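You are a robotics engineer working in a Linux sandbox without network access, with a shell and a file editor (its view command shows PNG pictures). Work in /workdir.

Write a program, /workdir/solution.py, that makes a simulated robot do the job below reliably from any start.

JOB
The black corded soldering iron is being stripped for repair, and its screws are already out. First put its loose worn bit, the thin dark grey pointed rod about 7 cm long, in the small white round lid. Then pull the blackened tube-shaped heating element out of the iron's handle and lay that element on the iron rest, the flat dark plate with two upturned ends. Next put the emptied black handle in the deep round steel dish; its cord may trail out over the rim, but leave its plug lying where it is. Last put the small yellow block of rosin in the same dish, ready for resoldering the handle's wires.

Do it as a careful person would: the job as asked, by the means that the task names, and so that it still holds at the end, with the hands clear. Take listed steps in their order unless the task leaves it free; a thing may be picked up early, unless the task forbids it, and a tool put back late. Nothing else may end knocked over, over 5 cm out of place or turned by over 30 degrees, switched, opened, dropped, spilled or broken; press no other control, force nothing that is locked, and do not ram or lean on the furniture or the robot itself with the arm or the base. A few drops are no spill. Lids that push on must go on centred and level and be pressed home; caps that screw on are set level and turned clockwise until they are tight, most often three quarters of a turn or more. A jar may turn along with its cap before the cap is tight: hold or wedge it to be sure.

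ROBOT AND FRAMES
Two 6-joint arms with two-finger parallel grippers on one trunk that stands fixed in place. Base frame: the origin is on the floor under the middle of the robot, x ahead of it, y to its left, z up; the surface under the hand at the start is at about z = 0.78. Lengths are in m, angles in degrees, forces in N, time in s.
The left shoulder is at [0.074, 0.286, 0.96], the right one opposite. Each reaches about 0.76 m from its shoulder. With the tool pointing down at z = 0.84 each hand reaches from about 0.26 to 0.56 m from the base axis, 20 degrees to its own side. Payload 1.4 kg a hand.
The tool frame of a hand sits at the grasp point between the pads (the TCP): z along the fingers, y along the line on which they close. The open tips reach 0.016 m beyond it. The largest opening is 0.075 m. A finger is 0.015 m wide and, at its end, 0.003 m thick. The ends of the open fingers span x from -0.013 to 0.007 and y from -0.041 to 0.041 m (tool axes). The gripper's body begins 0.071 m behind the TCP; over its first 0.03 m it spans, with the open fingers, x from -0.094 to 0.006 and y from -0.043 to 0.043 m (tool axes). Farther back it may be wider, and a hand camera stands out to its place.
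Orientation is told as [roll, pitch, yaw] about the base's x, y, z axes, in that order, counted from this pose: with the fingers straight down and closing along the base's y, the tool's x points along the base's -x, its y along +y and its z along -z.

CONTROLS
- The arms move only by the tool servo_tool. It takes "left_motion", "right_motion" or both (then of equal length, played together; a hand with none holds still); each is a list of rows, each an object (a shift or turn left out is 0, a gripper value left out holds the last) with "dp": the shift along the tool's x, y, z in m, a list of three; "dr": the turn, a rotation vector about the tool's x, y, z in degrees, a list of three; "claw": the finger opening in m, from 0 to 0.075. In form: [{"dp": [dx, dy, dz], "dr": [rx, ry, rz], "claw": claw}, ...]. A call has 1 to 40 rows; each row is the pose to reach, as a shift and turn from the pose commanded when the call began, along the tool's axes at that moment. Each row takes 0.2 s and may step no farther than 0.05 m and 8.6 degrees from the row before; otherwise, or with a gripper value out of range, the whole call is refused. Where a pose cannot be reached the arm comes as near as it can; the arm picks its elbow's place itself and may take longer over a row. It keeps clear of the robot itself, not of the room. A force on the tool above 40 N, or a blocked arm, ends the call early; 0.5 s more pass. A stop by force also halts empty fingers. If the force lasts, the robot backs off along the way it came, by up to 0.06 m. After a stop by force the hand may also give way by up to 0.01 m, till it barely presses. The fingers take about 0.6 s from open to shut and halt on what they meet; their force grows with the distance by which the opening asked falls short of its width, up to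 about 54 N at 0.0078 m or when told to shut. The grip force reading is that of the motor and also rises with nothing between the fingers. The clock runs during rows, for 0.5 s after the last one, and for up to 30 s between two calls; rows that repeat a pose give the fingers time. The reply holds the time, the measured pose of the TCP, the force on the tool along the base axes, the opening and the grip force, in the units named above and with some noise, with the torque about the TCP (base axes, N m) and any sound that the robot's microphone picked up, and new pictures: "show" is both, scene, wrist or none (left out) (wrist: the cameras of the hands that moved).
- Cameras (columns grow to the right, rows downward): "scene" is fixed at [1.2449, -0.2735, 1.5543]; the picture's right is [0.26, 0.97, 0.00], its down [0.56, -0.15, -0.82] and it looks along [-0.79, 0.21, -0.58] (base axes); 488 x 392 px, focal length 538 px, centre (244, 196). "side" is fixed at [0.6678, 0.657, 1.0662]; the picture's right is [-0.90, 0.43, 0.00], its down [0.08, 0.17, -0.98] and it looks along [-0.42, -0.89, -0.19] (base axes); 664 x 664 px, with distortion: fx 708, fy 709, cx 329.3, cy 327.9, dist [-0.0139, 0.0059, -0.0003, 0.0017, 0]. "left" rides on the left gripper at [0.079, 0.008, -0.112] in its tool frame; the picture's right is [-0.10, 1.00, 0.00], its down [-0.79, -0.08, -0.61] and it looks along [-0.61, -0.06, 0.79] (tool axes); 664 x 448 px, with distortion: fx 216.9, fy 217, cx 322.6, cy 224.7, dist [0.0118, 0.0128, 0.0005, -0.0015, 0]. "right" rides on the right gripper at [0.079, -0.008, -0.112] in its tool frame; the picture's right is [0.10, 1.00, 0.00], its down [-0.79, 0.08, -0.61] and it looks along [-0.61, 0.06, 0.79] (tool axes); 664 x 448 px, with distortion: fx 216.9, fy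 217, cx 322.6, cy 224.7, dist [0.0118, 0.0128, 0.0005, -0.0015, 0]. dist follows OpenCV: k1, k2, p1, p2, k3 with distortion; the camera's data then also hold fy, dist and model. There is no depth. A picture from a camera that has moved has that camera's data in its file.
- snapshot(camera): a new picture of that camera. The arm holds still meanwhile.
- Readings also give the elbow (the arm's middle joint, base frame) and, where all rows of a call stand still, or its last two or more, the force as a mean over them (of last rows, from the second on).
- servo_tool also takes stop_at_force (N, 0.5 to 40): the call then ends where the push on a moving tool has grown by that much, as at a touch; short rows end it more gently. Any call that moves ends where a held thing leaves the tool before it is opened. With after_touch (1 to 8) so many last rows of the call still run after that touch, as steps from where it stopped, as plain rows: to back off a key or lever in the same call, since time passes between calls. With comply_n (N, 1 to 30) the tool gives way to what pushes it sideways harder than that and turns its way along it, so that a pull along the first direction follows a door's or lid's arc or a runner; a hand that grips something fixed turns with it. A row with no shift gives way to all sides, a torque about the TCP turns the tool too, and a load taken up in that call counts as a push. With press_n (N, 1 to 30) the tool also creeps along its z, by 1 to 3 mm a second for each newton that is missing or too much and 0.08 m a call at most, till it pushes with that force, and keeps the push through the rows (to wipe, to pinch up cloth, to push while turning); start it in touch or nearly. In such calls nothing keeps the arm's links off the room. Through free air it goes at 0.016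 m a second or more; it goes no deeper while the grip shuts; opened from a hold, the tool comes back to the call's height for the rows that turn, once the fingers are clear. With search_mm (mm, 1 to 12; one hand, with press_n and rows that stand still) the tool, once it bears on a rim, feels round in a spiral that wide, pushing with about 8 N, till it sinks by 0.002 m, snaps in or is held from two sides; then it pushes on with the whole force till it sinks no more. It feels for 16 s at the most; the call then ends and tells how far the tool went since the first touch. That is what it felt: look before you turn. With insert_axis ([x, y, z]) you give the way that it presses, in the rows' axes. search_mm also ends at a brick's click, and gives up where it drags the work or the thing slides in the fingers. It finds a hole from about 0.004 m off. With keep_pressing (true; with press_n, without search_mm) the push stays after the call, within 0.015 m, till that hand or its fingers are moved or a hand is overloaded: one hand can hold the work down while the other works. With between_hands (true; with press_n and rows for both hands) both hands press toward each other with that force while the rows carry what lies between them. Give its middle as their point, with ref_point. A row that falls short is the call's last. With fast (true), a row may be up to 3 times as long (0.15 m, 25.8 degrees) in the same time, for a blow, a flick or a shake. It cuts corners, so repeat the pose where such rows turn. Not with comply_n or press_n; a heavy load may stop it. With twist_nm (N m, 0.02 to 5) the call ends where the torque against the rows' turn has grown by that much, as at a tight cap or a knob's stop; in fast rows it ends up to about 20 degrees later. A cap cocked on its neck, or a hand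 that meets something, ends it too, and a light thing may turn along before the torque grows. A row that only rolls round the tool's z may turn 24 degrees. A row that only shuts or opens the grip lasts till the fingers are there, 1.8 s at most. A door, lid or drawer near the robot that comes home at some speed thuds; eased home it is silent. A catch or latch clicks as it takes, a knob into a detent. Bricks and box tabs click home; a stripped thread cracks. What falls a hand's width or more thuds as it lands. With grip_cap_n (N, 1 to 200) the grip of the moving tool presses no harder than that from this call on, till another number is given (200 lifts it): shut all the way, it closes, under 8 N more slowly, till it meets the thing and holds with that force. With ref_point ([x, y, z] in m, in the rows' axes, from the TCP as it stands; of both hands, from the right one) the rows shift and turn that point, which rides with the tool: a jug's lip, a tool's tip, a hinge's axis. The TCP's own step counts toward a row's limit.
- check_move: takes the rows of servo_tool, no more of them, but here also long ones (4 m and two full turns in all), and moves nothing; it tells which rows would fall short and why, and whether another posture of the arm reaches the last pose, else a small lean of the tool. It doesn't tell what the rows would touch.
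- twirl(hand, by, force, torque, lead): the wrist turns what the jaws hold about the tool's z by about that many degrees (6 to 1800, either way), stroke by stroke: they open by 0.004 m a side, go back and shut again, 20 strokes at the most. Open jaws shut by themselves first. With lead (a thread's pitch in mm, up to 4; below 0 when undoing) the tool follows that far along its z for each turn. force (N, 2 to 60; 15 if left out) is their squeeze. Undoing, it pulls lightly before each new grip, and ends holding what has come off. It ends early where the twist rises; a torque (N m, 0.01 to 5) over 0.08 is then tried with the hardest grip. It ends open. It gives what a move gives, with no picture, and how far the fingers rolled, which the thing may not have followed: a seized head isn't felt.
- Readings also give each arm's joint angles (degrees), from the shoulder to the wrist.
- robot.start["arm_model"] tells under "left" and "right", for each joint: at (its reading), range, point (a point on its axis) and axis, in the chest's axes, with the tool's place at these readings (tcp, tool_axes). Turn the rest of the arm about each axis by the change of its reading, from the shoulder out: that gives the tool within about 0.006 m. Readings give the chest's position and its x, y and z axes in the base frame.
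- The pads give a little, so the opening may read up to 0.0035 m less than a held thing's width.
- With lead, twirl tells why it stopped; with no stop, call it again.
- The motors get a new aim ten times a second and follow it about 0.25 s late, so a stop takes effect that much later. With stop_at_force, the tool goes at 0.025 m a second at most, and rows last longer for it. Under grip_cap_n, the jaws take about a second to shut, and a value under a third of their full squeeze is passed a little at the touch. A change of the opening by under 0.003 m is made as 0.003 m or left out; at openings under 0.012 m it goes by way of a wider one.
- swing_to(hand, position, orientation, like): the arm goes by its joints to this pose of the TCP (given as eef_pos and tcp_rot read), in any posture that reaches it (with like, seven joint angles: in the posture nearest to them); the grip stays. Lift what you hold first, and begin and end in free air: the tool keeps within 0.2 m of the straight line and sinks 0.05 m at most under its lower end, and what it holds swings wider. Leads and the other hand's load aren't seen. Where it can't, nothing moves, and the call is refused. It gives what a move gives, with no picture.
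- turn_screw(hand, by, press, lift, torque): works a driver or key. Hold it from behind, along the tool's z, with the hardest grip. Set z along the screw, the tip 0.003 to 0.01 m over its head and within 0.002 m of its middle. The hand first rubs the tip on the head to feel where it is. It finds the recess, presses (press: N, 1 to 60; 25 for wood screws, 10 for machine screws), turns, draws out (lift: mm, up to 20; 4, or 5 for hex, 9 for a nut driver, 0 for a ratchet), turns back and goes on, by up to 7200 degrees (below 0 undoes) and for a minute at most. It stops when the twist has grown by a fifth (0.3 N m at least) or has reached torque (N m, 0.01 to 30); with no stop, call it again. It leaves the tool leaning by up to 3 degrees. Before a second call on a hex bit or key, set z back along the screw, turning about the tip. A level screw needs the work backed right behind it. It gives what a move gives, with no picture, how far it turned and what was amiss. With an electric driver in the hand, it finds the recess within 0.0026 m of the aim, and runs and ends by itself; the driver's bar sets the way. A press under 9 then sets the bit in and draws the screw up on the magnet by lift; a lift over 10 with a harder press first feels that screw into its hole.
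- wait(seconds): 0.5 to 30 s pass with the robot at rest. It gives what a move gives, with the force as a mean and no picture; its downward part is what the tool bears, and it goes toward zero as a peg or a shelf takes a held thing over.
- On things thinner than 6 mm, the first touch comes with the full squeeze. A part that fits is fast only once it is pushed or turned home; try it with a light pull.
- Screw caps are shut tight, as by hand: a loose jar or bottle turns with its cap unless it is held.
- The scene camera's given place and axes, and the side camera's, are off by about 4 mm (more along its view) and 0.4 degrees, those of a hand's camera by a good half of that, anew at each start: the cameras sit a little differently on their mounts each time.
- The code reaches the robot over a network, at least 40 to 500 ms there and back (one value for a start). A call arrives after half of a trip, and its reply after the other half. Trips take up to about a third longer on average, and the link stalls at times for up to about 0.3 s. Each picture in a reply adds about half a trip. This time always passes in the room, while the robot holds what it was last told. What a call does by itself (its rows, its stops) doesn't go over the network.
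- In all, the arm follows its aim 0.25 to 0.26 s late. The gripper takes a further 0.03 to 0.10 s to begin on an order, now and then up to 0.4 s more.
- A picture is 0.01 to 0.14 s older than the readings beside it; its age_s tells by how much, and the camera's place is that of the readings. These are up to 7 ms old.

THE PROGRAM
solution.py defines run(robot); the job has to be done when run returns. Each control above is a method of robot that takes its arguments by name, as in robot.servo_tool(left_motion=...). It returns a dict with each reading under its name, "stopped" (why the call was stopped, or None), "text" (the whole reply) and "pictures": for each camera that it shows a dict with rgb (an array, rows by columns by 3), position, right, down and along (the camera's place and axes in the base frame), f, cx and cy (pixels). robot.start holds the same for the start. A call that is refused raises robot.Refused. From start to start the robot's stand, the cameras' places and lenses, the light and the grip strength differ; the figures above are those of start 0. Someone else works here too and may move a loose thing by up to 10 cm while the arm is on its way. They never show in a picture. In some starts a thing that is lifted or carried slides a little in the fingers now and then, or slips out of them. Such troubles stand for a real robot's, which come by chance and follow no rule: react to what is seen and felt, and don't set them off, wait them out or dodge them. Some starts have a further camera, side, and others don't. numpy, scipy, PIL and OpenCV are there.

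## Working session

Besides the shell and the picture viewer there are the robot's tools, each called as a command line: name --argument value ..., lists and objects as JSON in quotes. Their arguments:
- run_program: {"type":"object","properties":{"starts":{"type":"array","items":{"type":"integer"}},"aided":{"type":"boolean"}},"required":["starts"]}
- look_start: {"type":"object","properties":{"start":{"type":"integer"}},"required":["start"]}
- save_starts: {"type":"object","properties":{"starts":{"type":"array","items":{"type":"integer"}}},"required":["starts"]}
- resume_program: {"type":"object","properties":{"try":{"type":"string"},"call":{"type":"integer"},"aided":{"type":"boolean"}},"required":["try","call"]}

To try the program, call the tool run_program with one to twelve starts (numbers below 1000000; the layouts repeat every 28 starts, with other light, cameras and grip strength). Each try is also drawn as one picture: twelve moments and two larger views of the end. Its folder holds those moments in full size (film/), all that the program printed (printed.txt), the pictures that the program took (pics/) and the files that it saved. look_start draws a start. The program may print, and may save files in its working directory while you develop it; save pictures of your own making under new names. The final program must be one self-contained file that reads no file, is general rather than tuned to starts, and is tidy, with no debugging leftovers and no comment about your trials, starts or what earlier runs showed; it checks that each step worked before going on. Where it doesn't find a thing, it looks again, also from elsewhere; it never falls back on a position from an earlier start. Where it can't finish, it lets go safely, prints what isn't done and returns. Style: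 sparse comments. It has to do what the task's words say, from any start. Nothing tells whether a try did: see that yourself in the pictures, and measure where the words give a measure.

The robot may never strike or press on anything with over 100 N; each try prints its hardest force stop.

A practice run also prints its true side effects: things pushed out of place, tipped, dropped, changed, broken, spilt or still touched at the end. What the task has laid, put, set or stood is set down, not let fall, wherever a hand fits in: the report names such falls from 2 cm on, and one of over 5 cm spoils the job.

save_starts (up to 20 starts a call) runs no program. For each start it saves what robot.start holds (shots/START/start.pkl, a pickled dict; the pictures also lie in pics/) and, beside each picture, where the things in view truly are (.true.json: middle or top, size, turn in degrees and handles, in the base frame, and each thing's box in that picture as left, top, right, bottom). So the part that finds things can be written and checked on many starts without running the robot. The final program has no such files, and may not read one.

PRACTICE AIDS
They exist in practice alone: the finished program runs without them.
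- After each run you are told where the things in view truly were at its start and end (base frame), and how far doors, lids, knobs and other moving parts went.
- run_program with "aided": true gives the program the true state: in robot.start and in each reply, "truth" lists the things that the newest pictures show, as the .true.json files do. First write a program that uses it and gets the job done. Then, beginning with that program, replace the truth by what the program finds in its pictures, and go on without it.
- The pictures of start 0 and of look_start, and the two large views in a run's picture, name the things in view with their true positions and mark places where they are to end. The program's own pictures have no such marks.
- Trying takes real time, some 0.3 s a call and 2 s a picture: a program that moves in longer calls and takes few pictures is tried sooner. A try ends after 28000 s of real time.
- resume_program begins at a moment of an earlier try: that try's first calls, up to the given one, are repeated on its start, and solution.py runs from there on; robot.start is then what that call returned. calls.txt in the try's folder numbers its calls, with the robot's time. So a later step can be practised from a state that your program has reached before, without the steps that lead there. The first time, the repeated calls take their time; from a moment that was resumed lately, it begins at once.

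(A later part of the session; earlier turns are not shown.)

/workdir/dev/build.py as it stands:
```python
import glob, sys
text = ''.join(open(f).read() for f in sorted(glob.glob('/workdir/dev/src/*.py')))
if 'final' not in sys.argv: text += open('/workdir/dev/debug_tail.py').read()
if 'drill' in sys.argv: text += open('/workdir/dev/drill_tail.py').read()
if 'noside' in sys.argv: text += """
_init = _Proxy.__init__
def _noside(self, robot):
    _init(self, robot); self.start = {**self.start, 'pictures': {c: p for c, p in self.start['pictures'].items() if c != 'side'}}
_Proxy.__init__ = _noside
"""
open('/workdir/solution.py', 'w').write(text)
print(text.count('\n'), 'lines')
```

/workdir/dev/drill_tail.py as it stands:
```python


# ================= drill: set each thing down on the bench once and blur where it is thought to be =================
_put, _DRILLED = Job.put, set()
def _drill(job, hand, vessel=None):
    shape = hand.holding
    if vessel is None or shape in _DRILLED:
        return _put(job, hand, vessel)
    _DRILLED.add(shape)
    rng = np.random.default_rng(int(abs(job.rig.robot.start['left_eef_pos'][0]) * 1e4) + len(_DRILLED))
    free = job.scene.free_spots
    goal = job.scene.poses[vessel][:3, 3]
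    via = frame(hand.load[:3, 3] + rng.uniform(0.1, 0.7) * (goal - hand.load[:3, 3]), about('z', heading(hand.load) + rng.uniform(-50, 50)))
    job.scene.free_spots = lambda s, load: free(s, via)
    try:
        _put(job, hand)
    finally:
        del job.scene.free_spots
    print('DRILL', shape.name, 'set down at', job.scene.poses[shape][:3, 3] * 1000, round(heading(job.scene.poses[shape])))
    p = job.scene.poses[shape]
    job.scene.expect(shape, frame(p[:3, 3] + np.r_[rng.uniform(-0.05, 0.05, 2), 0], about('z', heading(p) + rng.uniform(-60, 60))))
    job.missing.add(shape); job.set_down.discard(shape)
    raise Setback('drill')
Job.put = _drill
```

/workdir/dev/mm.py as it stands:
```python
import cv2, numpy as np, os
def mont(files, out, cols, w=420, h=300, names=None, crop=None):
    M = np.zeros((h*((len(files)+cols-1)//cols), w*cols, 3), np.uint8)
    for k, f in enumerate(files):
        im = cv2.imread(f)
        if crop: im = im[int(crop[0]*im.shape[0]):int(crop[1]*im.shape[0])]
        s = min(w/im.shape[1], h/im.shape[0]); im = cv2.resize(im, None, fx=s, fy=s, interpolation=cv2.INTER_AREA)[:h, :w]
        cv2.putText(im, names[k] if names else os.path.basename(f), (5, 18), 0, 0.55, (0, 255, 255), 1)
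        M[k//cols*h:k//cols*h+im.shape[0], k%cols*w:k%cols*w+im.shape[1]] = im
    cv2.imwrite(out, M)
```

run_program --starts '[96754,441190,2904,41001]' --aided true

```text
start 96754: the program ran to its end; ended at 360 s after 266 calls; force stops 0; side effects: none; picture: runs/023_start96754/film.png
truly, at the start (base frame, m): old soldering bit middle [0.346, 0.1, 0.783], turned -90.0 degrees; cloudy tub lid middle [0.54, 0.22, 0.785], turned -90.0 degrees; soldering iron middle [0.375, 0.009, 0.796], turned 58.0 degrees; steel parts dish middle [0.58, 0.04, 0.801], turned -90.0 degrees; block of rosin middle [0.3, -0.08, 0.788], turned -90.0 degrees; iron heating element middle [0.461, -0.044, 0.803], turned 58.0 degrees; soldering iron rest middle [0.43, 0.32, 0.8], turned -90.0 degrees; soldering iron cord middle [0.468, -0.149, 0.773]; fan capacitor middle [0.676, 0.221, 0.849], turned -90.0 degrees; mains transformer middle [0.67, 0.227, 0.81], turned -79.0 degrees; new pointed soldering bit middle [0.586, 0.4, 0.783], turned -90.0 degrees
truly, at the end (base frame, m): old soldering bit middle [0.54, 0.22, 0.787], turned -90.0 degrees; cloudy tub lid middle [0.538, 0.22, 0.785], turned -90.0 degrees; soldering iron middle [0.578, 0.036, 0.819], turned 112.0 degrees; steel parts dish middle [0.58, 0.04, 0.801], turned -90.0 degrees; block of rosin middle [0.565, 0.073, 0.802], turned -65.0 degrees; iron heating element middle [0.434, 0.321, 0.796], turned -90.0 degrees; soldering iron rest middle [0.43, 0.32, 0.8], turned -90.0 degrees; soldering iron cord middle [0.514, -0.171, 0.779]; new pointed soldering bit middle [0.586, 0.4, 0.783], turned -90.0 degrees; spare heating element middle [0.578, 0.459, 0.793], turned 60.0 degrees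; stick of solder middle [0.59, 0.52, 0.782], turned -84.0 degrees; fan capacitor middle [0.676, 0.221, 0.849], turned -90.0 degrees; mains transformer middle [0.67, 0.227, 0.81], turned -79.0 degrees; spare fuse carrier middle [0.683, 0.41, 0.787], turned -80.0 degrees
truly, parts that move: amplifier treble knob turns from -135 (shut) to 135 (open) degrees: -0 at the start, -0 to -0 on the way, -0 at the end; amplifier bass knob turns from -135 (shut) to 135 (open) degrees: -0 at the start, -0 to -0 on the way, -0 at the end
All four steps are done.
cpu 53 calls 267 pictures 121

start 441190: the program ran to its end; ended at 352 s after 276 calls; force stops 0; side effects: none; picture: runs/023_start441190/film.png
truly, at the start (base frame, m): old soldering bit middle [0.346, 0.1, 0.783], turned -90.0 degrees; cloudy tub lid middle [0.54, 0.22, 0.785], turned -90.0 degrees; soldering iron middle [0.375, 0.009, 0.796], turned 58.0 degrees; steel parts dish middle [0.58, 0.04, 0.801], turned -90.0 degrees; block of rosin middle [0.3, -0.08, 0.788], turned -90.0 degrees; iron heating element middle [0.461, -0.044, 0.803], turned 58.0 degrees; soldering iron rest middle [0.43, 0.32, 0.8], turned -90.0 degrees; soldering iron cord middle [0.468, -0.149, 0.773]; fan capacitor middle [0.676, 0.221, 0.849], turned -90.0 degrees; mains transformer middle [0.67, 0.227, 0.81], turned -79.0 degrees; new pointed soldering bit middle [0.586, 0.4, 0.783], turned -90.0 degrees
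truly, at the end (base frame, m): old soldering bit middle [0.54, 0.221, 0.787], turned -90.0 degrees; cloudy tub lid middle [0.54, 0.22, 0.785], turned -90.0 degrees; soldering iron middle [0.581, 0.034, 0.819], turned 110.0 degrees; steel parts dish middle [0.582, 0.041, 0.801], turned -90.0 degrees; block of rosin middle [0.567, 0.076, 0.802], turned -66.0 degrees; iron heating element middle [0.436, 0.321, 0.796], turned -90.0 degrees; soldering iron rest middle [0.43, 0.32, 0.8], turned -90.0 degrees; soldering iron cord middle [0.514, -0.17, 0.779]; new pointed soldering bit middle [0.586, 0.4, 0.783], turned -90.0 degrees; spare heating element middle [0.578, 0.459, 0.793], turned 60.0 degrees; stick of solder middle [0.59, 0.52, 0.782], turned -84.0 degrees; fan capacitor middle [0.676, 0.221, 0.849], turned -90.0 degrees; mains transformer middle [0.67, 0.227, 0.81], turned -79.0 degrees; spare fuse carrier middle [0.683, 0.41, 0.787], turned -80.0 degrees
truly, parts that move: amplifier treble knob turns from -135 (shut) to 135 (open) degrees: -0 at the start, -0 to -0 on the way, -0 at the end; amplifier bass knob turns from -135 (shut) to 135 (open) degrees: -0 at the start, -0 to -0 on the way, -0 at the end
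All four steps are done.
cpu 52 calls 277 pictures 118

start 2904: the program ran to its end; ended at 356 s after 310 calls; force stops 0; side effects: none; picture: runs/023_start2904/film.png
truly, at the start (base frame, m): old soldering bit middle [0.296, 0.0, 0.783], turned -90.0 degrees; cloudy tub lid middle [0.49, 0.12, 0.785], turned -90.0 degrees; soldering iron middle [0.325, -0.091, 0.796], turned 58.0 degrees; steel parts dish middle [0.53, -0.06, 0.801], turned -90.0 degrees; block of rosin middle [0.25, -0.18, 0.788], turned -90.0 degrees; iron heating element middle [0.411, -0.144, 0.803], turned 58.0 degrees; soldering iron cord middle [0.418, -0.249, 0.773]; soldering iron rest middle [0.38, 0.22, 0.8], turned -90.0 degrees; fan capacitor middle [0.626, 0.121, 0.849], turned -90.0 degrees; mains transformer middle [0.62, 0.127, 0.81], turned -79.0 degrees; new pointed soldering bit middle [0.536, 0.3, 0.783], turned -90.0 degrees; old toothbrush middle [0.686, -0.224, 0.787], turned -68.0 degrees
truly, at the end (base frame, m): old soldering bit middle [0.49, 0.119, 0.787], turned -60.0 degrees; cloudy tub lid middle [0.49, 0.12, 0.785], turned -90.0 degrees; soldering iron middle [0.53, -0.067, 0.819], turned 118.0 degrees; steel parts dish middle [0.53, -0.06, 0.801], turned -90.0 degrees; block of rosin middle [0.513, -0.03, 0.802], turned -60.0 degrees; iron heating element middle [0.385, 0.22, 0.796], turned -87.0 degrees; soldering iron rest middle [0.38, 0.22, 0.8], turned -90.0 degrees; soldering iron cord middle [0.46, -0.272, 0.779]; spare heating element middle [0.528, 0.359, 0.793], turned 60.0 degrees; new pointed soldering bit middle [0.536, 0.3, 0.783], turned -90.0 degrees; stick of solder middle [0.54, 0.42, 0.782], turned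 -84.0 degrees; spare fuse carrier middle [0.633, 0.31, 0.787], turned -80.0 degrees; fan capacitor middle [0.626, 0.121, 0.849], turned -90.0 degrees; mains transformer middle [0.62, 0.127, 0.81], turned -79.0 degrees; tin of nuts middle [0.485, 0.65, 0.8], turned -90.0 degrees; amplifier bass knob middle [0.69, 0.319, 0.826], turned to -0.0 degrees (shut -135.0, open 135.0)
truly, parts that move: amplifier treble knob turns from -135 (shut) to 135 (open) degrees: -0 at the start, -0 to -0 on the way, -0 at the end; amplifier bass knob turns from -135 (shut) to 135 (open) degrees: -0 at the start, -0 to -0 on the way, -0 at the end
Setback: the iron slipped out of the right hand.
All four steps are done.
cpu 59 calls 311 pictures 146

start 41001: the program ran to its end; ended at 354 s after 265 calls; force stops 0; side effects: none; picture: runs/023_start41001/film.png
truly, at the start (base frame, m): old soldering bit middle [0.346, 0.0, 0.783], turned -90.0 degrees; cloudy tub lid middle [0.54, 0.12, 0.785], turned -90.0 degrees; soldering iron middle [0.375, -0.091, 0.796], turned 58.0 degrees; steel parts dish middle [0.58, -0.06, 0.801], turned -90.0 degrees; block of rosin middle [0.3, -0.18, 0.788], turned -90.0 degrees; iron heating element middle [0.461, -0.144, 0.803], turned 58.0 degrees; soldering iron rest middle [0.43, 0.22, 0.8], turned -90.0 degrees; soldering iron cord middle [0.468, -0.249, 0.773]; new pointed soldering bit middle [0.586, 0.3, 0.783], turned -90.0 degrees; fan capacitor middle [0.676, 0.121, 0.849], turned -90.0 degrees
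truly, at the end (base frame, m): old soldering bit middle [0.539, 0.119, 0.787], turned -90.0 degrees; cloudy tub lid middle [0.537, 0.12, 0.785], turned -90.0 degrees; soldering iron middle [0.579, -0.067, 0.819], turned 117.0 degrees; steel parts dish middle [0.58, -0.06, 0.801], turned -90.0 degrees; block of rosin middle [0.564, -0.03, 0.802], turned -60.0 degrees; iron heating element middle [0.433, 0.22, 0.796], turned -91.0 degrees; soldering iron rest middle [0.43, 0.22, 0.8], turned -90.0 degrees; soldering iron cord middle [0.515, -0.273, 0.778]; spare heating element middle [0.578, 0.359, 0.793], turned 60.0 degrees; new pointed soldering bit middle [0.586, 0.3, 0.783], turned -90.0 degrees; stick of solder middle [0.59, 0.42, 0.782], turned -84.0 degrees; spare fuse carrier middle [0.683, 0.31, 0.787], turned -80.0 degrees; tin of nuts middle [0.535, 0.65, 0.8], turned -90.0 degrees
truly, parts that move: amplifier treble knob turns from -135 (shut) to 135 (open) degrees: -0 at the start, -0 to -0 on the way, -0 at the end; amplifier bass knob turns from -135 (shut) to 135 (open) degrees: -0 at the start, -0 to -0 on the way, -0 at the end
All four steps are done.
cpu 52 calls 266 pictures 121
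```

```bash
cd /workdir; for d in $(ls -d runs/023_*); do echo $d; grep GAP $d/debug.txt; done
```

```text
runs/023_start2904
GAP bit [None, None, None, 92, 80, 23, 20, 25, 25, 26, 24]
GAP iron [None, None]
GAP iron [None, None, None, None, None, None, None, 37, 34, 32, 27, 21, 126, 124, 125, 126, None, None, None, None, None, None, None]
GAP element [None, 57, 67, 42, 51, None, 103, 117, 74, 68, 68, 57, 44, 37, 36]
GAP handle [None, None, None, 120, 23, 31, 37, 40, 33, 35, 35, 39, 36]
GAP rosin [None, None, None, None, None, 62, 29, 28, 34, 47, 68, 72, 55, 48, 48]
GAP rosin [49, 57, 49, 46]
GAP rosin [39]
runs/023_start41001
GAP bit [None, 121, 94, 20, 29, 23, 22]
GAP iron [None, None, None, None, None, None, None, None, None, 37, 31, 23, 19, 15, None, None, None, None, None, None, None, None, None, None, None, None]
GAP element [None, None, None, None, 77, None, 79, 120, 130, 112, 104, 116, 107, 58, 86, 80]
GAP handle [None, None, None, None, 15, 33, 33, 27, 27, 27, 28]
GAP rosin [None, None, None, None, None, 69, 26, 28, 30, 36, 59, 60, 51, 45]
runs/023_start441190
GAP bit [None, None, None, None, 120, 120, 25, 23, 28, 33, 26, 23]
GAP iron [None, None, None, None, None, None, None, None, 43, 36, 30, 23, 19, 17, 199, None, None, None, None, None, None, None, None, None, None, None]
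GAP element [None, None, None, None, 93, 105, 74, 140, None, 118, 89, 78, 74, 70, 53, 42, 42]
GAP handle [None, None, None, None, None, 18, 34, 38, 25, 29, 31, 32, 30]
GAP rosin [None, None, None, None, None, None, 63, 29, 29, 28, 29, 40, 58, 69, 73, 67, 56, 53, 51]
runs/023_start96754
GAP bit [77, 81, 88, 20, 31, 24, 22]
GAP iron [None, None, None, None, None, None, None, None, None, 34, 28, 23, 17, 16, 198, None, None, None, None, None, None, None, None, None, None, None]
GAP element [None, None, None, None, None, 86, 75, 135, None, 114, 120, 83, 74, 69, 58, 40, 32, 31]
GAP handle [None, None, None, None, None, 16, 34, 35, 26, 30, 29, 27, 27]
GAP rosin [None, None, None, None, None, None, 53, 30, 29, 28, 35, 39, 59, 74, 75, 78, 62, 58, 58]
```

```bash
cd /workdir; python3 dev/build.py final; awk 'length>120' solution.py | wc -l; grep -c "GAP\|_LOG\|truth\|pickle" solution.py; cp solution.py dev/final_v3.py; cp -r dev/src dev/src_024; diff dev/final_v2.py solution.py
```

```text
1636 lines
0
0
640a641,643
> HEADROOM, RUN_UP = 0.022, 0.04
> 
> 
838c841
<         """Go to a pose, rising only as far as the things on the way ask for."""
---
>         """Go to a pose, rising in good time but only as far as the things on the way ask for."""
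844,845c847,849
<         lifts = relief.sunk(moved(poses, hand.cloud())) + 0.014
<         lifts = uniform_filter1d(maximum_filter1d(np.maximum(lifts, 0) * differ(start, goal, 0.015, 6), 7), 5)
---
>         heights, ahead = poses[:, 2, 3], int(RUN_UP / (flat_gap(start, goal) / len(poses) + 0.001)) + 2
>         needed = maximum_filter1d(heights + relief.sunk(moved(poses, hand.cloud())) + HEADROOM, 2 * ahead + 1)
>         lifts = uniform_filter1d(np.maximum(needed - heights, 0) * differ(start, goal, 0.015, 6), 5)
1479c1483
<                 self.observe(hand)
---
>                 self.observe(*(h for h in self.hands if h is hand or h.holding))
```

run_program --starts '[700002,711115,722228,733341,744454,755567,766680,777793,788906,800019,811132,822245]'

```text
start 700002: the program ran to its end; ended at 271 s after 192 calls; force stops 0; side effects: none; picture: runs/024_start700002/film.png
truly, at the start (base frame, m): old soldering bit middle [0.346, 0.1, 0.783], turned -90.0 degrees; cloudy tub lid middle [0.54, 0.22, 0.785], turned -90.0 degrees; soldering iron middle [0.375, 0.009, 0.796], turned 58.0 degrees; steel parts dish middle [0.58, 0.04, 0.801], turned -90.0 degrees; block of rosin middle [0.3, -0.08, 0.788], turned -90.0 degrees; iron heating element middle [0.461, -0.044, 0.803], turned 58.0 degrees; soldering iron rest middle [0.43, 0.32, 0.8], turned -90.0 degrees; soldering iron cord middle [0.468, -0.149, 0.773]; fan capacitor middle [0.676, 0.221, 0.849], turned -90.0 degrees; new pointed soldering bit middle [0.586, 0.4, 0.783], turned -90.0 degrees; mains transformer middle [0.67, 0.227, 0.81], turned -79.0 degrees
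truly, at the end (base frame, m): old soldering bit middle [0.54, 0.22, 0.787], turned -90.0 degrees; cloudy tub lid middle [0.54, 0.22, 0.785], turned -90.0 degrees; soldering iron middle [0.58, 0.032, 0.819], turned 117.0 degrees; steel parts dish middle [0.58, 0.04, 0.801], turned -90.0 degrees; block of rosin middle [0.564, 0.072, 0.802], turned -60.0 degrees; iron heating element middle [0.437, 0.321, 0.796], turned -90.0 degrees; soldering iron rest middle [0.43, 0.32, 0.8], turned -90.0 degrees; soldering iron cord middle [0.516, -0.176, 0.779]; new pointed soldering bit middle [0.586, 0.4, 0.783], turned -90.0 degrees; spare heating element middle [0.578, 0.459, 0.793], turned 60.0 degrees; stick of solder middle [0.59, 0.52, 0.782], turned -84.0 degrees; fan capacitor middle [0.676, 0.221, 0.849], turned -90.0 degrees; mains transformer middle [0.67, 0.227, 0.81], turned -79.0 degrees; spare fuse carrier middle [0.683, 0.41, 0.787], turned -80.0 degrees
truly, parts that move: amplifier treble knob turns from -135 (shut) to 135 (open) degrees: -0 at the start, -0 to -0 on the way, -0 at the end; amplifier bass knob turns from -135 (shut) to 135 (open) degrees: -0 at the start, -0 to -0 on the way, -0 at the end
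All four steps are done.

start 711115: the program ran to its end; ended at 305 s after 188 calls; force stops 0; side effects: none; picture: runs/024_start711115/film.png
truly, at the start (base frame, m): old soldering bit middle [0.346, 0.05, 0.783], turned -90.0 degrees; cloudy tub lid middle [0.54, 0.17, 0.785], turned -90.0 degrees; soldering iron middle [0.375, -0.041, 0.796], turned 58.0 degrees; steel parts dish middle [0.58, -0.01, 0.801], turned -90.0 degrees; block of rosin middle [0.3, -0.13, 0.788], turned -90.0 degrees; iron heating element middle [0.461, -0.094, 0.803], turned 58.0 degrees; soldering iron cord middle [0.468, -0.199, 0.773]; soldering iron rest middle [0.43, 0.27, 0.8], turned -90.0 degrees
truly, at the end (base frame, m): old soldering bit middle [0.54, 0.17, 0.787], turned -90.0 degrees; cloudy tub lid middle [0.54, 0.17, 0.785], turned -90.0 degrees; soldering iron middle [0.579, -0.016, 0.819], turned 116.0 degrees; steel parts dish middle [0.58, -0.01, 0.801], turned -90.0 degrees; block of rosin middle [0.566, 0.023, 0.802], turned -67.0 degrees; iron heating element middle [0.436, 0.272, 0.796], turned -89.0 degrees; soldering iron rest middle [0.43, 0.27, 0.8], turned -90.0 degrees; soldering iron cord middle [0.515, -0.224, 0.779]; spare heating element middle [0.578, 0.409, 0.793], turned 60.0 degrees; new pointed soldering bit middle [0.586, 0.35, 0.783], turned -90.0 degrees; stick of solder middle [0.59, 0.47, 0.782], turned -84.0 degrees; fan capacitor middle [0.676, 0.171, 0.849], turned -90.0 degrees; spare fuse carrier middle [0.683, 0.36, 0.787], turned -80.0 degrees; mains transformer middle [0.67, 0.177, 0.81], turned -79.0 degrees
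truly, parts that move: amplifier treble knob turns from -135 (shut) to 135 (open) degrees: -0 at the start, -0 to -0 on the way, -0 at the end; amplifier bass knob turns from -135 (shut) to 135 (open) degrees: -0 at the start, -0 to -0 on the way, -0 at the end; test board main switch turns from -8 (shut) to 8 (open) degrees: -8 at the start, -8 to -8 on the way, -8 at the end
All four steps are done.

start 722228: the program ran to its end; ended at 360 s after 191 calls; force stops 0; side effects: none; picture: runs/024_start722228/film.png
truly, at the start (base frame, m): old soldering bit middle [0.296, 0.0, 0.783], turned -90.0 degrees; cloudy tub lid middle [0.49, 0.12, 0.785], turned -90.0 degrees; soldering iron middle [0.325, -0.091, 0.796], turned 58.0 degrees; steel parts dish middle [0.53, -0.06, 0.801], turned -90.0 degrees; block of rosin middle [0.25, -0.18, 0.788], turned -90.0 degrees; iron heating element middle [0.411, -0.144, 0.803], turned 58.0 degrees; soldering iron cord middle [0.418, -0.249, 0.773]; soldering iron rest middle [0.38, 0.22, 0.8], turned -90.0 degrees; fan capacitor middle [0.626, 0.121, 0.849], turned -90.0 degrees; mains transformer middle [0.62, 0.127, 0.81], turned -79.0 degrees; new pointed soldering bit middle [0.536, 0.3, 0.783], turned -90.0 degrees; old toothbrush middle [0.686, -0.224, 0.787], turned -68.0 degrees
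truly, at the end (base frame, m): old soldering bit middle [0.489, 0.119, 0.787], turned -45.0 degrees; cloudy tub lid middle [0.49, 0.12, 0.785], turned -90.0 degrees; soldering iron middle [0.53, -0.067, 0.819], turned 117.0 degrees; steel parts dish middle [0.53, -0.06, 0.801], turned -90.0 degrees; block of rosin middle [0.515, -0.032, 0.802], turned -60.0 degrees; iron heating element middle [0.384, 0.221, 0.796], turned -89.0 degrees; soldering iron rest middle [0.38, 0.22, 0.8], turned -90.0 degrees; soldering iron cord middle [0.461, -0.273, 0.779]; spare heating element middle [0.528, 0.359, 0.793], turned 60.0 degrees; new pointed soldering bit middle [0.536, 0.3, 0.783], turned -90.0 degrees; stick of solder middle [0.54, 0.42, 0.782], turned -84.0 degrees; spare fuse carrier middle [0.633, 0.31, 0.787], turned -80.0 degrees; fan capacitor middle [0.626, 0.121, 0.849], turned -90.0 degrees; mains transformer middle [0.62, 0.127, 0.81], turned -79.0 degrees; tin of nuts middle [0.485, 0.65, 0.8], turned -90.0 degrees; amplifier bass knob middle [0.69, 0.319, 0.826], turned to -0.0 degrees (shut -135.0, open 135.0)
truly, parts that move: amplifier treble knob turns from -135 (shut) to 135 (open) degrees: -0 at the start, -0 to -0 on the way, -0 at the end; amplifier bass knob turns from -135 (shut) to 135 (open) degrees: -0 at the start, -0 to -0 on the way, -0 at the end; test board main switch turns from -8 (shut) to 8 (open) degrees: -8 at the start, -8 to -8 on the way, -8 at the end; amplifier volume knob turns from -135 (shut) to 135 (open) degrees: -0 at the start, -0 to -0 on the way, -0 at the end
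All four steps are done.

start 733341: the program ran to its end; ended at 286 s after 192 calls; force stops 0; side effects: none; picture: runs/024_start733341/film.png
truly, at the start (base frame, m): old soldering bit middle [0.346, 0.0, 0.783], turned -90.0 degrees; cloudy tub lid middle [0.54, 0.12, 0.785], turned -90.0 degrees; soldering iron middle [0.375, -0.091, 0.796], turned 58.0 degrees; steel parts dish middle [0.58, -0.06, 0.801], turned -90.0 degrees; block of rosin middle [0.3, -0.18, 0.788], turned -90.0 degrees; iron heating element middle [0.461, -0.144, 0.803], turned 58.0 degrees; soldering iron cord middle [0.468, -0.249, 0.773]; soldering iron rest middle [0.43, 0.22, 0.8], turned -90.0 degrees; fan capacitor middle [0.676, 0.121, 0.849], turned -90.0 degrees
truly, at the end (base frame, m): old soldering bit middle [0.538, 0.12, 0.787], turned -90.0 degrees; cloudy tub lid middle [0.539, 0.12, 0.785], turned -90.0 degrees; soldering iron middle [0.579, -0.067, 0.819], turned 110.0 degrees; steel parts dish middle [0.58, -0.06, 0.801], turned -90.0 degrees; block of rosin middle [0.571, -0.028, 0.802], turned -72.0 degrees; iron heating element middle [0.434, 0.221, 0.796], turned -89.0 degrees; soldering iron rest middle [0.43, 0.22, 0.8], turned -90.0 degrees; soldering iron cord middle [0.514, -0.27, 0.779]; spare heating element middle [0.578, 0.359, 0.793], turned 60.0 degrees; new pointed soldering bit middle [0.586, 0.3, 0.783], turned -90.0 degrees; stick of solder middle [0.59, 0.42, 0.782], turned -84.0 degrees; spare fuse carrier middle [0.683, 0.31, 0.787], turned -80.0 degrees; fan capacitor middle [0.676, 0.121, 0.849], turned -90.0 degrees; tin of nuts middle [0.535, 0.65, 0.8], turned -90.0 degrees
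truly, parts that move: amplifier treble knob turns from -135 (shut) to 135 (open) degrees: -0 at the start, -0 to -0 on the way, -0 at the end; amplifier bass knob turns from -135 (shut) to 135 (open) degrees: -0 at the start, -0 to -0 on the way, -0 at the end
All four steps are done.

start 744454: the program ran to its end; ended at 329 s after 198 calls; force stops 0; side effects: none; picture: runs/024_start744454/film.png
truly, at the start (base frame, m): old soldering bit middle [0.346, 0.1, 0.783], turned -90.0 degrees; cloudy tub lid middle [0.54, 0.22, 0.785], turned -90.0 degrees; soldering iron middle [0.375, 0.009, 0.796], turned 58.0 degrees; steel parts dish middle [0.58, 0.04, 0.801], turned -90.0 degrees; block of rosin middle [0.3, -0.08, 0.788], turned -90.0 degrees; iron heating element middle [0.461, -0.044, 0.803], turned 58.0 degrees; soldering iron rest middle [0.43, 0.32, 0.8], turned -90.0 degrees; soldering iron cord middle [0.468, -0.149, 0.773]; fan capacitor middle [0.676, 0.221, 0.849], turned -90.0 degrees; new pointed soldering bit middle [0.586, 0.4, 0.783], turned -90.0 degrees; mains transformer middle [0.67, 0.227, 0.81], turned -79.0 degrees
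truly, at the end (base frame, m): old soldering bit middle [0.54, 0.221, 0.787], turned -90.0 degrees; cloudy tub lid middle [0.539, 0.22, 0.785], turned -90.0 degrees; soldering iron middle [0.578, 0.036, 0.819], turned 115.0 degrees; steel parts dish middle [0.58, 0.04, 0.801], turned -90.0 degrees; block of rosin middle [0.557, 0.071, 0.802], turned -54.0 degrees; iron heating element middle [0.434, 0.322, 0.796], turned -90.0 degrees; soldering iron rest middle [0.43, 0.32, 0.8], turned -90.0 degrees; soldering iron cord middle [0.515, -0.173, 0.779]; new pointed soldering bit middle [0.586, 0.4, 0.783], turned -90.0 degrees; spare heating element middle [0.578, 0.459, 0.793], turned 60.0 degrees; stick of solder middle [0.59, 0.52, 0.782], turned -84.0 degrees; fan capacitor middle [0.676, 0.221, 0.849], turned -90.0 degrees; mains transformer middle [0.67, 0.227, 0.81], turned -79.0 degrees; spare fuse carrier middle [0.683, 0.41, 0.787], turned -80.0 degrees
truly, parts that move: amplifier treble knob turns from -135 (shut) to 135 (open) degrees: -0 at the start, -0 to -0 on the way, -0 at the end; amplifier bass knob turns from -135 (shut) to 135 (open) degrees: -0 at the start, -0 to -0 on the way, -0 at the end
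All four steps are done.

start 755567: the program ran to its end; ended at 308 s after 205 calls; force stops 0; side effects: none; picture: runs/024_start755567/film.png
truly, at the start (base frame, m): old soldering bit middle [0.346, 0.05, 0.783], turned -90.0 degrees; cloudy tub lid middle [0.54, 0.17, 0.785], turned -90.0 degrees; soldering iron middle [0.375, -0.041, 0.796], turned 58.0 degrees; steel parts dish middle [0.58, -0.01, 0.801], turned -90.0 degrees; block of rosin middle [0.3, -0.13, 0.788], turned -90.0 degrees; iron heating element middle [0.461, -0.094, 0.803], turned 58.0 degrees; soldering iron rest middle [0.43, 0.27, 0.8], turned -90.0 degrees; soldering iron cord middle [0.468, -0.199, 0.773]; fan capacitor middle [0.676, 0.171, 0.849], turned -90.0 degrees; new pointed soldering bit middle [0.586, 0.35, 0.783], turned -90.0 degrees; mains transformer middle [0.67, 0.177, 0.81], turned -79.0 degrees; spare heating element middle [0.578, 0.409, 0.793], turned 60.0 degrees
truly, at the end (base frame, m): old soldering bit middle [0.538, 0.171, 0.787], turned -90.0 degrees; cloudy tub lid middle [0.539, 0.17, 0.785], turned -90.0 degrees; soldering iron middle [0.579, -0.018, 0.819], turned 109.0 degrees; steel parts dish middle [0.58, -0.01, 0.801], turned -90.0 degrees; block of rosin middle [0.565, 0.019, 0.802], turned -60.0 degrees; iron heating element middle [0.434, 0.27, 0.796], turned -90.0 degrees; soldering iron rest middle [0.43, 0.27, 0.8], turned -90.0 degrees; soldering iron cord middle [0.514, -0.222, 0.779]; spare heating element middle [0.578, 0.409, 0.793], turned 60.0 degrees; new pointed soldering bit middle [0.586, 0.35, 0.783], turned -90.0 degrees; stick of solder middle [0.59, 0.47, 0.782], turned -84.0 degrees;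 fan capacitor middle [0.676, 0.171, 0.849], turned -90.0 degrees; spare fuse carrier middle [0.683, 0.36, 0.787], turned -80.0 degrees; mains transformer middle [0.67, 0.177, 0.81], turned -79.0 degrees
truly, parts that move: amplifier treble knob turns from -135 (shut) to 135 (open) degrees: -0 at the start, -0 to -0 on the way, -0 at the end; amplifier bass knob turns from -135 (shut) to 135 (open) degrees: -0 at the start, -0 to -0 on the way, -0 at the end; test board main switch turns from -8 (shut) to 8 (open) degrees: -8 at the start, -8 to -8 on the way, -8 at the end
All four steps are done.

start 766680: the program ran to its end; ended at 295 s after 186 calls; force stops 0; side effects: none; picture: runs/024_start766680/film.png
truly, at the start (base frame, m): old soldering bit middle [0.296, 0.0, 0.783], turned -90.0 degrees; cloudy tub lid middle [0.49, 0.12, 0.785], turned -90.0 degrees; soldering iron middle [0.325, -0.091, 0.796], turned 58.0 degrees; steel parts dish middle [0.53, -0.06, 0.801], turned -90.0 degrees; block of rosin middle [0.25, -0.18, 0.788], turned -90.0 degrees; iron heating element middle [0.411, -0.144, 0.803], turned 58.0 degrees; soldering iron cord middle [0.418, -0.249, 0.773]; soldering iron rest middle [0.38, 0.22, 0.8], turned -90.0 degrees; fan capacitor middle [0.626, 0.121, 0.849], turned -90.0 degrees; mains transformer middle [0.62, 0.127, 0.81], turned -79.0 degrees; new pointed soldering bit middle [0.536, 0.3, 0.783], turned -90.0 degrees
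truly, at the end (base frame, m): old soldering bit middle [0.489, 0.119, 0.787], turned -15.0 degrees; cloudy tub lid middle [0.49, 0.119, 0.785], turned -90.0 degrees; soldering iron middle [0.529, -0.066, 0.819], turned 120.0 degrees; steel parts dish middle [0.53, -0.06, 0.801], turned -90.0 degrees; block of rosin middle [0.514, -0.031, 0.802], turned -60.0 degrees; iron heating element middle [0.383, 0.219, 0.796], turned -90.0 degrees; soldering iron rest middle [0.38, 0.22, 0.8], turned -90.0 degrees; soldering iron cord middle [0.461, -0.274, 0.779]; spare heating element middle [0.528, 0.359, 0.793], turned 60.0 degrees; new pointed soldering bit middle [0.536, 0.3, 0.783], turned -90.0 degrees; stick of solder middle [0.54, 0.42, 0.782], turned -84.0 degrees; spare fuse carrier middle [0.633, 0.31, 0.787], turned -80.0 degrees; fan capacitor middle [0.626, 0.121, 0.849], turned -90.0 degrees; mains transformer middle [0.62, 0.127, 0.81], turned -79.0 degrees; amplifier bass knob middle [0.69, 0.319, 0.826], turned to -0.0 degrees (shut -135.0, open 135.0); tin of nuts middle [0.485, 0.65, 0.8], turned -90.0 degrees
truly, parts that move: amplifier treble knob turns from -135 (shut) to 135 (open) degrees: -0 at the start, -0 to -0 on the way, -0 at the end; amplifier bass knob turns from -135 (shut) to 135 (open) degrees: -0 at the start, -0 to -0 on the way, -0 at the end
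All four steps are done.

start 777793: the program ran to its end; ended at 300 s after 190 calls; force stops 0; side effects: none; picture: runs/024_start777793/film.png
truly, at the start (base frame, m): old soldering bit middle [0.346, 0.0, 0.783], turned -90.0 degrees; cloudy tub lid middle [0.54, 0.12, 0.785], turned -90.0 degrees; soldering iron middle [0.375, -0.091, 0.796], turned 58.0 degrees; steel parts dish middle [0.58, -0.06, 0.801], turned -90.0 degrees; block of rosin middle [0.3, -0.18, 0.788], turned -90.0 degrees; iron heating element middle [0.461, -0.144, 0.803], turned 58.0 degrees; soldering iron rest middle [0.43, 0.22, 0.8], turned -90.0 degrees; soldering iron cord middle [0.468, -0.249, 0.773]; new pointed soldering bit middle [0.586, 0.3, 0.783], turned -90.0 degrees; fan capacitor middle [0.676, 0.121, 0.849], turned -90.0 degrees
truly, at the end (base frame, m): old soldering bit middle [0.539, 0.121, 0.787], turned -90.0 degrees; cloudy tub lid middle [0.539, 0.121, 0.785], turned -90.0 degrees; soldering iron middle [0.58, -0.069, 0.819], turned 111.0 degrees; steel parts dish middle [0.58, -0.06, 0.801], turned -90.0 degrees; block of rosin middle [0.568, -0.028, 0.802], turned -67.0 degrees; iron heating element middle [0.434, 0.222, 0.796], turned -89.0 degrees; soldering iron rest middle [0.43, 0.22, 0.8], turned -90.0 degrees; soldering iron cord middle [0.515, -0.271, 0.778]; spare heating element middle [0.578, 0.359, 0.793], turned 60.0 degrees; new pointed soldering bit middle [0.586, 0.3, 0.783], turned -90.0 degrees; stick of solder middle [0.59, 0.42, 0.782], turned -84.0 degrees; spare fuse carrier middle [0.683, 0.31, 0.787], turned -80.0 degrees; tin of nuts middle [0.535, 0.65, 0.8], turned -90.0 degrees
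truly, parts that move: amplifier treble knob turns from -135 (shut) to 135 (open) degrees: -0 at the start, -0 to -0 on the way, -0 at the end; amplifier bass knob turns from -135 (shut) to 135 (open) degrees: -0 at the start, -0 to -0 on the way, -0 at the end; test board main switch turns from -8 (shut) to 8 (open) degrees: -8 at the start, -8 to -8 on the way, -8 at the end
All four steps are done.

start 788906: the program ran to its end; ended at 308 s after 185 calls; force stops 0; side effects: none; picture: runs/024_start788906/film.png
truly, at the start (base frame, m): old soldering bit middle [0.346, 0.1, 0.783], turned -90.0 degrees; cloudy tub lid middle [0.54, 0.22, 0.785], turned -90.0 degrees; soldering iron middle [0.375, 0.009, 0.796], turned 58.0 degrees; steel parts dish middle [0.58, 0.04, 0.801], turned -90.0 degrees; block of rosin middle [0.3, -0.08, 0.788], turned -90.0 degrees; iron heating element middle [0.461, -0.044, 0.803], turned 58.0 degrees; soldering iron rest middle [0.43, 0.32, 0.8], turned -90.0 degrees; soldering iron cord middle [0.468, -0.149, 0.773]; fan capacitor middle [0.676, 0.221, 0.849], turned -90.0 degrees; mains transformer middle [0.67, 0.227, 0.81], turned -79.0 degrees; new pointed soldering bit middle [0.586, 0.4, 0.783], turned -90.0 degrees
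truly, at the end (base frame, m): old soldering bit middle [0.537, 0.221, 0.787], turned -90.0 degrees; cloudy tub lid middle [0.538, 0.22, 0.785], turned -90.0 degrees; soldering iron middle [0.579, 0.034, 0.819], turned 117.0 degrees; steel parts dish middle [0.58, 0.04, 0.801], turned -90.0 degrees; block of rosin middle [0.563, 0.071, 0.802], turned -60.0 degrees; iron heating element middle [0.418, 0.323, 0.798], turned -87.0 degrees; soldering iron rest middle [0.43, 0.32, 0.8], turned -90.0 degrees; soldering iron cord middle [0.515, -0.175, 0.779]; new pointed soldering bit middle [0.586, 0.4, 0.783], turned -90.0 degrees; spare heating element middle [0.578, 0.459, 0.793], turned 60.0 degrees; stick of solder middle [0.59, 0.52, 0.782], turned -84.0 degrees; fan capacitor middle [0.676, 0.221, 0.849], turned -90.0 degrees; mains transformer middle [0.67, 0.227, 0.81], turned -79.0 degrees; spare fuse carrier middle [0.683, 0.41, 0.787], turned -80.0 degrees
truly, parts that move: amplifier treble knob turns from -135 (shut) to 135 (open) degrees: -0 at the start, -0 to -0 on the way, -0 at the end; amplifier bass knob turns from -135 (shut) to 135 (open) degrees: -0 at the start, -0 to -0 on the way, -0 at the end
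All four steps are done.

start 800019: the program ran to its end; ended at 323 s after 187 calls; force stops 0; side effects: none; picture: runs/024_start800019/film.png
truly, at the start (base frame, m): old soldering bit middle [0.346, 0.05, 0.783], turned -90.0 degrees; cloudy tub lid middle [0.54, 0.17, 0.785], turned -90.0 degrees; soldering iron middle [0.375, -0.041, 0.796], turned 58.0 degrees; steel parts dish middle [0.58, -0.01, 0.801], turned -90.0 degrees; block of rosin middle [0.3, -0.13, 0.788], turned -90.0 degrees; iron heating element middle [0.461, -0.094, 0.803], turned 58.0 degrees; soldering iron cord middle [0.468, -0.199, 0.773]; soldering iron rest middle [0.43, 0.27, 0.8], turned -90.0 degrees
truly, at the end (base frame, m): old soldering bit middle [0.54, 0.171, 0.787], turned -90.0 degrees; cloudy tub lid middle [0.538, 0.17, 0.785], turned -90.0 degrees; soldering iron middle [0.579, -0.017, 0.819], turned 109.0 degrees; steel parts dish middle [0.58, -0.01, 0.801], turned -90.0 degrees; block of rosin middle [0.564, 0.019, 0.802], turned -60.0 degrees; iron heating element middle [0.433, 0.271, 0.796], turned -90.0 degrees; soldering iron rest middle [0.43, 0.27, 0.8], turned -90.0 degrees; soldering iron cord middle [0.514, -0.222, 0.779]; spare heating element middle [0.578, 0.409, 0.793], turned 60.0 degrees; new pointed soldering bit middle [0.586, 0.35, 0.783], turned -90.0 degrees; stick of solder middle [0.59, 0.47, 0.782], turned -84.0 degrees; fan capacitor middle [0.676, 0.171, 0.849], turned -90.0 degrees; spare fuse carrier middle [0.683, 0.36, 0.787], turned -80.0 degrees; mains transformer middle [0.67, 0.177, 0.81], turned -79.0 degrees
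truly, parts that move: amplifier treble knob turns from -135 (shut) to 135 (open) degrees: -0 at the start, -0 to -0 on the way, -0 at the end; amplifier bass knob turns from -135 (shut) to 135 (open) degrees: -0 at the start, -0 to -0 on the way, -0 at the end; amplifier volume knob turns from -135 (shut) to 135 (open) degrees: -0 at the start, -0 to -0 on the way, -0 at the end; test bulb switch turns from -11 (shut) to 11 (open) degrees: -11 at the start, -11 to -11 on the way, -11 at the end
All four steps are done.

start 811132: the program ran to its end; ended at 324 s after 191 calls; force stops 0; side effects: none; picture: runs/024_start811132/film.png
truly, at the start (base frame, m): old soldering bit middle [0.296, 0.0, 0.783], turned -90.0 degrees; cloudy tub lid middle [0.49, 0.12, 0.785], turned -90.0 degrees; soldering iron middle [0.325, -0.091, 0.796], turned 58.0 degrees; steel parts dish middle [0.53, -0.06, 0.801], turned -90.0 degrees; block of rosin middle [0.25, -0.18, 0.788], turned -90.0 degrees; iron heating element middle [0.411, -0.144, 0.803], turned 58.0 degrees; soldering iron cord middle [0.418, -0.249, 0.773]; soldering iron rest middle [0.38, 0.22, 0.8], turned -90.0 degrees; fan capacitor middle [0.626, 0.121, 0.849], turned -90.0 degrees; new pointed soldering bit middle [0.536, 0.3, 0.783], turned -90.0 degrees; mains transformer middle [0.62, 0.127, 0.81], turned -79.0 degrees; spare heating element middle [0.528, 0.359, 0.793], turned 60.0 degrees; old toothbrush middle [0.686, -0.224, 0.787], turned -68.0 degrees
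truly, at the end (base frame, m): old soldering bit middle [0.488, 0.121, 0.787], turned -60.0 degrees; cloudy tub lid middle [0.489, 0.119, 0.785], turned -91.0 degrees; soldering iron middle [0.529, -0.066, 0.819], turned 119.0 degrees; steel parts dish middle [0.53, -0.06, 0.801], turned -90.0 degrees; block of rosin middle [0.517, -0.03, 0.802], turned -66.0 degrees; iron heating element middle [0.383, 0.221, 0.796], turned -89.0 degrees; soldering iron rest middle [0.38, 0.22, 0.8], turned -90.0 degrees; soldering iron cord middle [0.461, -0.273, 0.779]; spare heating element middle [0.528, 0.359, 0.793], turned 60.0 degrees; new pointed soldering bit middle [0.536, 0.3, 0.783], turned -90.0 degrees; stick of solder middle [0.54, 0.42, 0.782], turned -84.0 degrees; spare fuse carrier middle [0.633, 0.31, 0.787], turned -80.0 degrees; fan capacitor middle [0.626, 0.121, 0.849], turned -90.0 degrees; mains transformer middle [0.62, 0.127, 0.81], turned -79.0 degrees; tin of nuts middle [0.485, 0.65, 0.8], turned -90.0 degrees; amplifier bass knob middle [0.69, 0.319, 0.826], turned to -0.0 degrees (shut -135.0, open 135.0)
truly, parts that move: amplifier treble knob turns from -135 (shut) to 135 (open) degrees: -0 at the start, -0 to -0 on the way, -0 at the end; amplifier bass knob turns from -135 (shut) to 135 (open) degrees: -0 at the start, -0 to -0 on the way, -0 at the end; test board main switch turns from -8 (shut) to 8 (open) degrees: -8 at the start, -8 to -8 on the way, -8 at the end
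All four steps are done.

start 822245: the program ran to its end; ended at 316 s after 186 calls; force stops 0; side effects: none; picture: runs/024_start822245/film.png
truly, at the start (base frame, m): old soldering bit middle [0.346, 0.0, 0.783], turned -90.0 degrees; cloudy tub lid middle [0.54, 0.12, 0.785], turned -90.0 degrees; soldering iron middle [0.375, -0.091, 0.796], turned 58.0 degrees; steel parts dish middle [0.58, -0.06, 0.801], turned -90.0 degrees; block of rosin middle [0.3, -0.18, 0.788], turned -90.0 degrees; iron heating element middle [0.461, -0.144, 0.803], turned 58.0 degrees; soldering iron cord middle [0.468, -0.249, 0.773]; soldering iron rest middle [0.43, 0.22, 0.8], turned -90.0 degrees; fan capacitor middle [0.676, 0.121, 0.849], turned -90.0 degrees
truly, at the end (base frame, m): old soldering bit middle [0.539, 0.121, 0.787], turned -105.0 degrees; cloudy tub lid middle [0.539, 0.12, 0.785], turned -90.0 degrees; soldering iron middle [0.579, -0.068, 0.819], turned 108.0 degrees; steel parts dish middle [0.58, -0.06, 0.801], turned -90.0 degrees; block of rosin middle [0.566, -0.028, 0.802], turned -66.0 degrees; iron heating element middle [0.434, 0.22, 0.796], turned -90.0 degrees; soldering iron rest middle [0.43, 0.22, 0.8], turned -90.0 degrees; soldering iron cord middle [0.514, -0.27, 0.779]; spare heating element middle [0.578, 0.359, 0.793], turned 60.0 degrees; new pointed soldering bit middle [0.586, 0.3, 0.783], turned -90.0 degrees; stick of solder middle [0.59, 0.42, 0.782], turned -84.0 degrees; spare fuse carrier middle [0.683, 0.31, 0.787], turned -80.0 degrees; tin of nuts middle [0.535, 0.65, 0.8], turned -90.0 degrees
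truly, parts that move: amplifier treble knob turns from -135 (shut) to 135 (open) degrees: -0 at the start, -0 to -0 on the way, -0 at the end; amplifier bass knob turns from -135 (shut) to 135 (open) degrees: -0 at the start, -0 to -0 on the way, -0 at the end; amplifier volume knob turns from -135 (shut) to 135 (open) degrees: -0 at the start, -0 to -0 on the way, -0 at the end; test bulb switch turns from -11 (shut) to 11 (open) degrees: -11 at the start, -11 to -11 on the way, -11 at the end
All four steps are done.
```

```bash
cd /workdir; cmp solution.py dev/final_v3.py && echo "solution.py is the tried clean build"; python3 - <<'EOF'
import sys, glob, os; sys.path.insert(0, 'dev')
from mm import mont
ds = sorted(glob.glob('runs/024_start*'))
mont([sorted(glob.glob(d + '/film/*.png'))[-1] for d in ds], 'dev/m2.png', 4, 360, 270, [d.split('start')[1] for d in ds])
p = 'runs/024_start788906/pics/'
last = lambda c: sorted(glob.glob(p + f'*_{c}.png'))[-1:]
mont(last('scene') + last('side') + last('left'), 'dev/m1.png', 3, 520, 440)
EOF
```

```text
solution.py is the tried clean build
```

View /workdir/dev/m1.png

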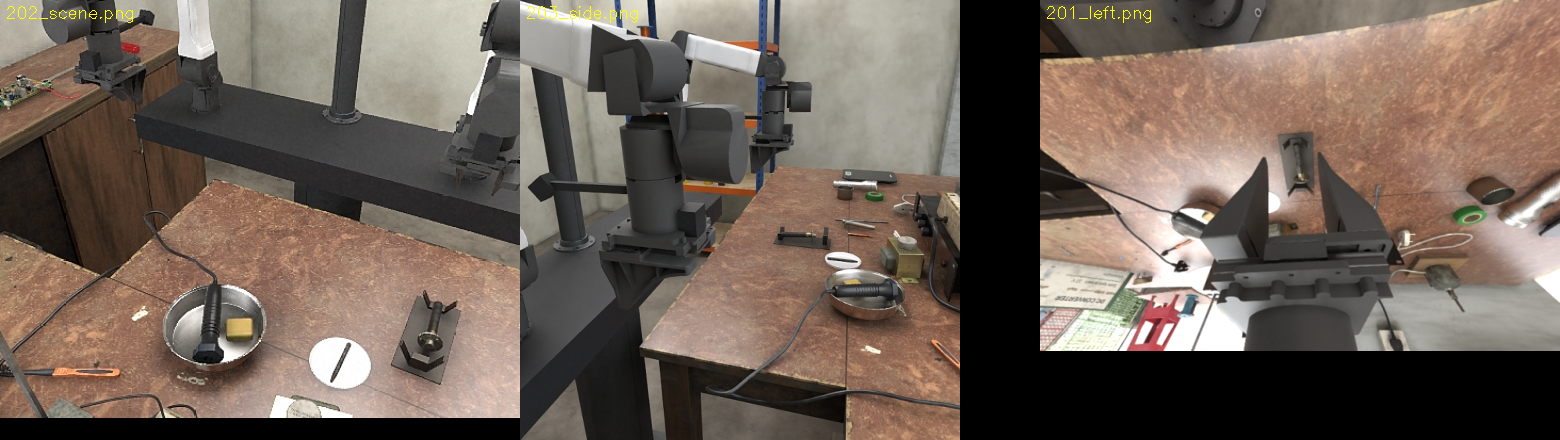

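View /workdir/dev/m2.png

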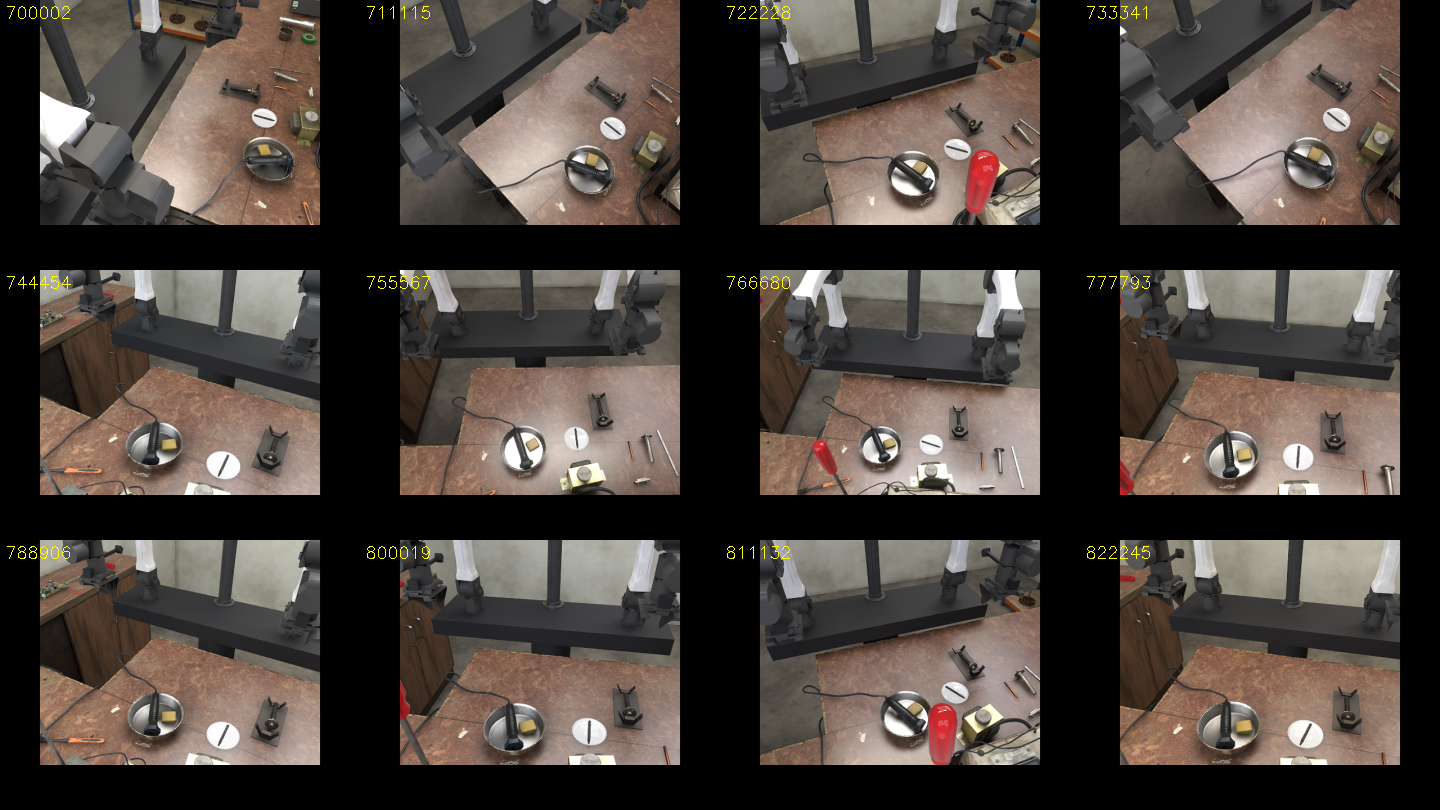

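```bash
cd /workdir; grep -c "slipped" runs/{014,018,019,024}_start*/printed.txt | grep -v ':0'; echo; grep -h "Not done" runs/{014,018,019,024}_start*/printed.txt; echo; cat runs/024_start*/printed.txt | sort | uniq -c; cmp solution.py runs/024_start822245/solution.py && echo same
```

```text
runs/014_start909/printed.txt:1
runs/018_start2904/printed.txt:1
runs/019_start63427/printed.txt:1
runs/019_start96754/printed.txt:2

Not done: the rosin is not in the dish.
Not done: the handle is not in the dish; the rosin is not in the dish.
Not done: the rosin is not in the dish.

     12 All four steps are done.
same
```

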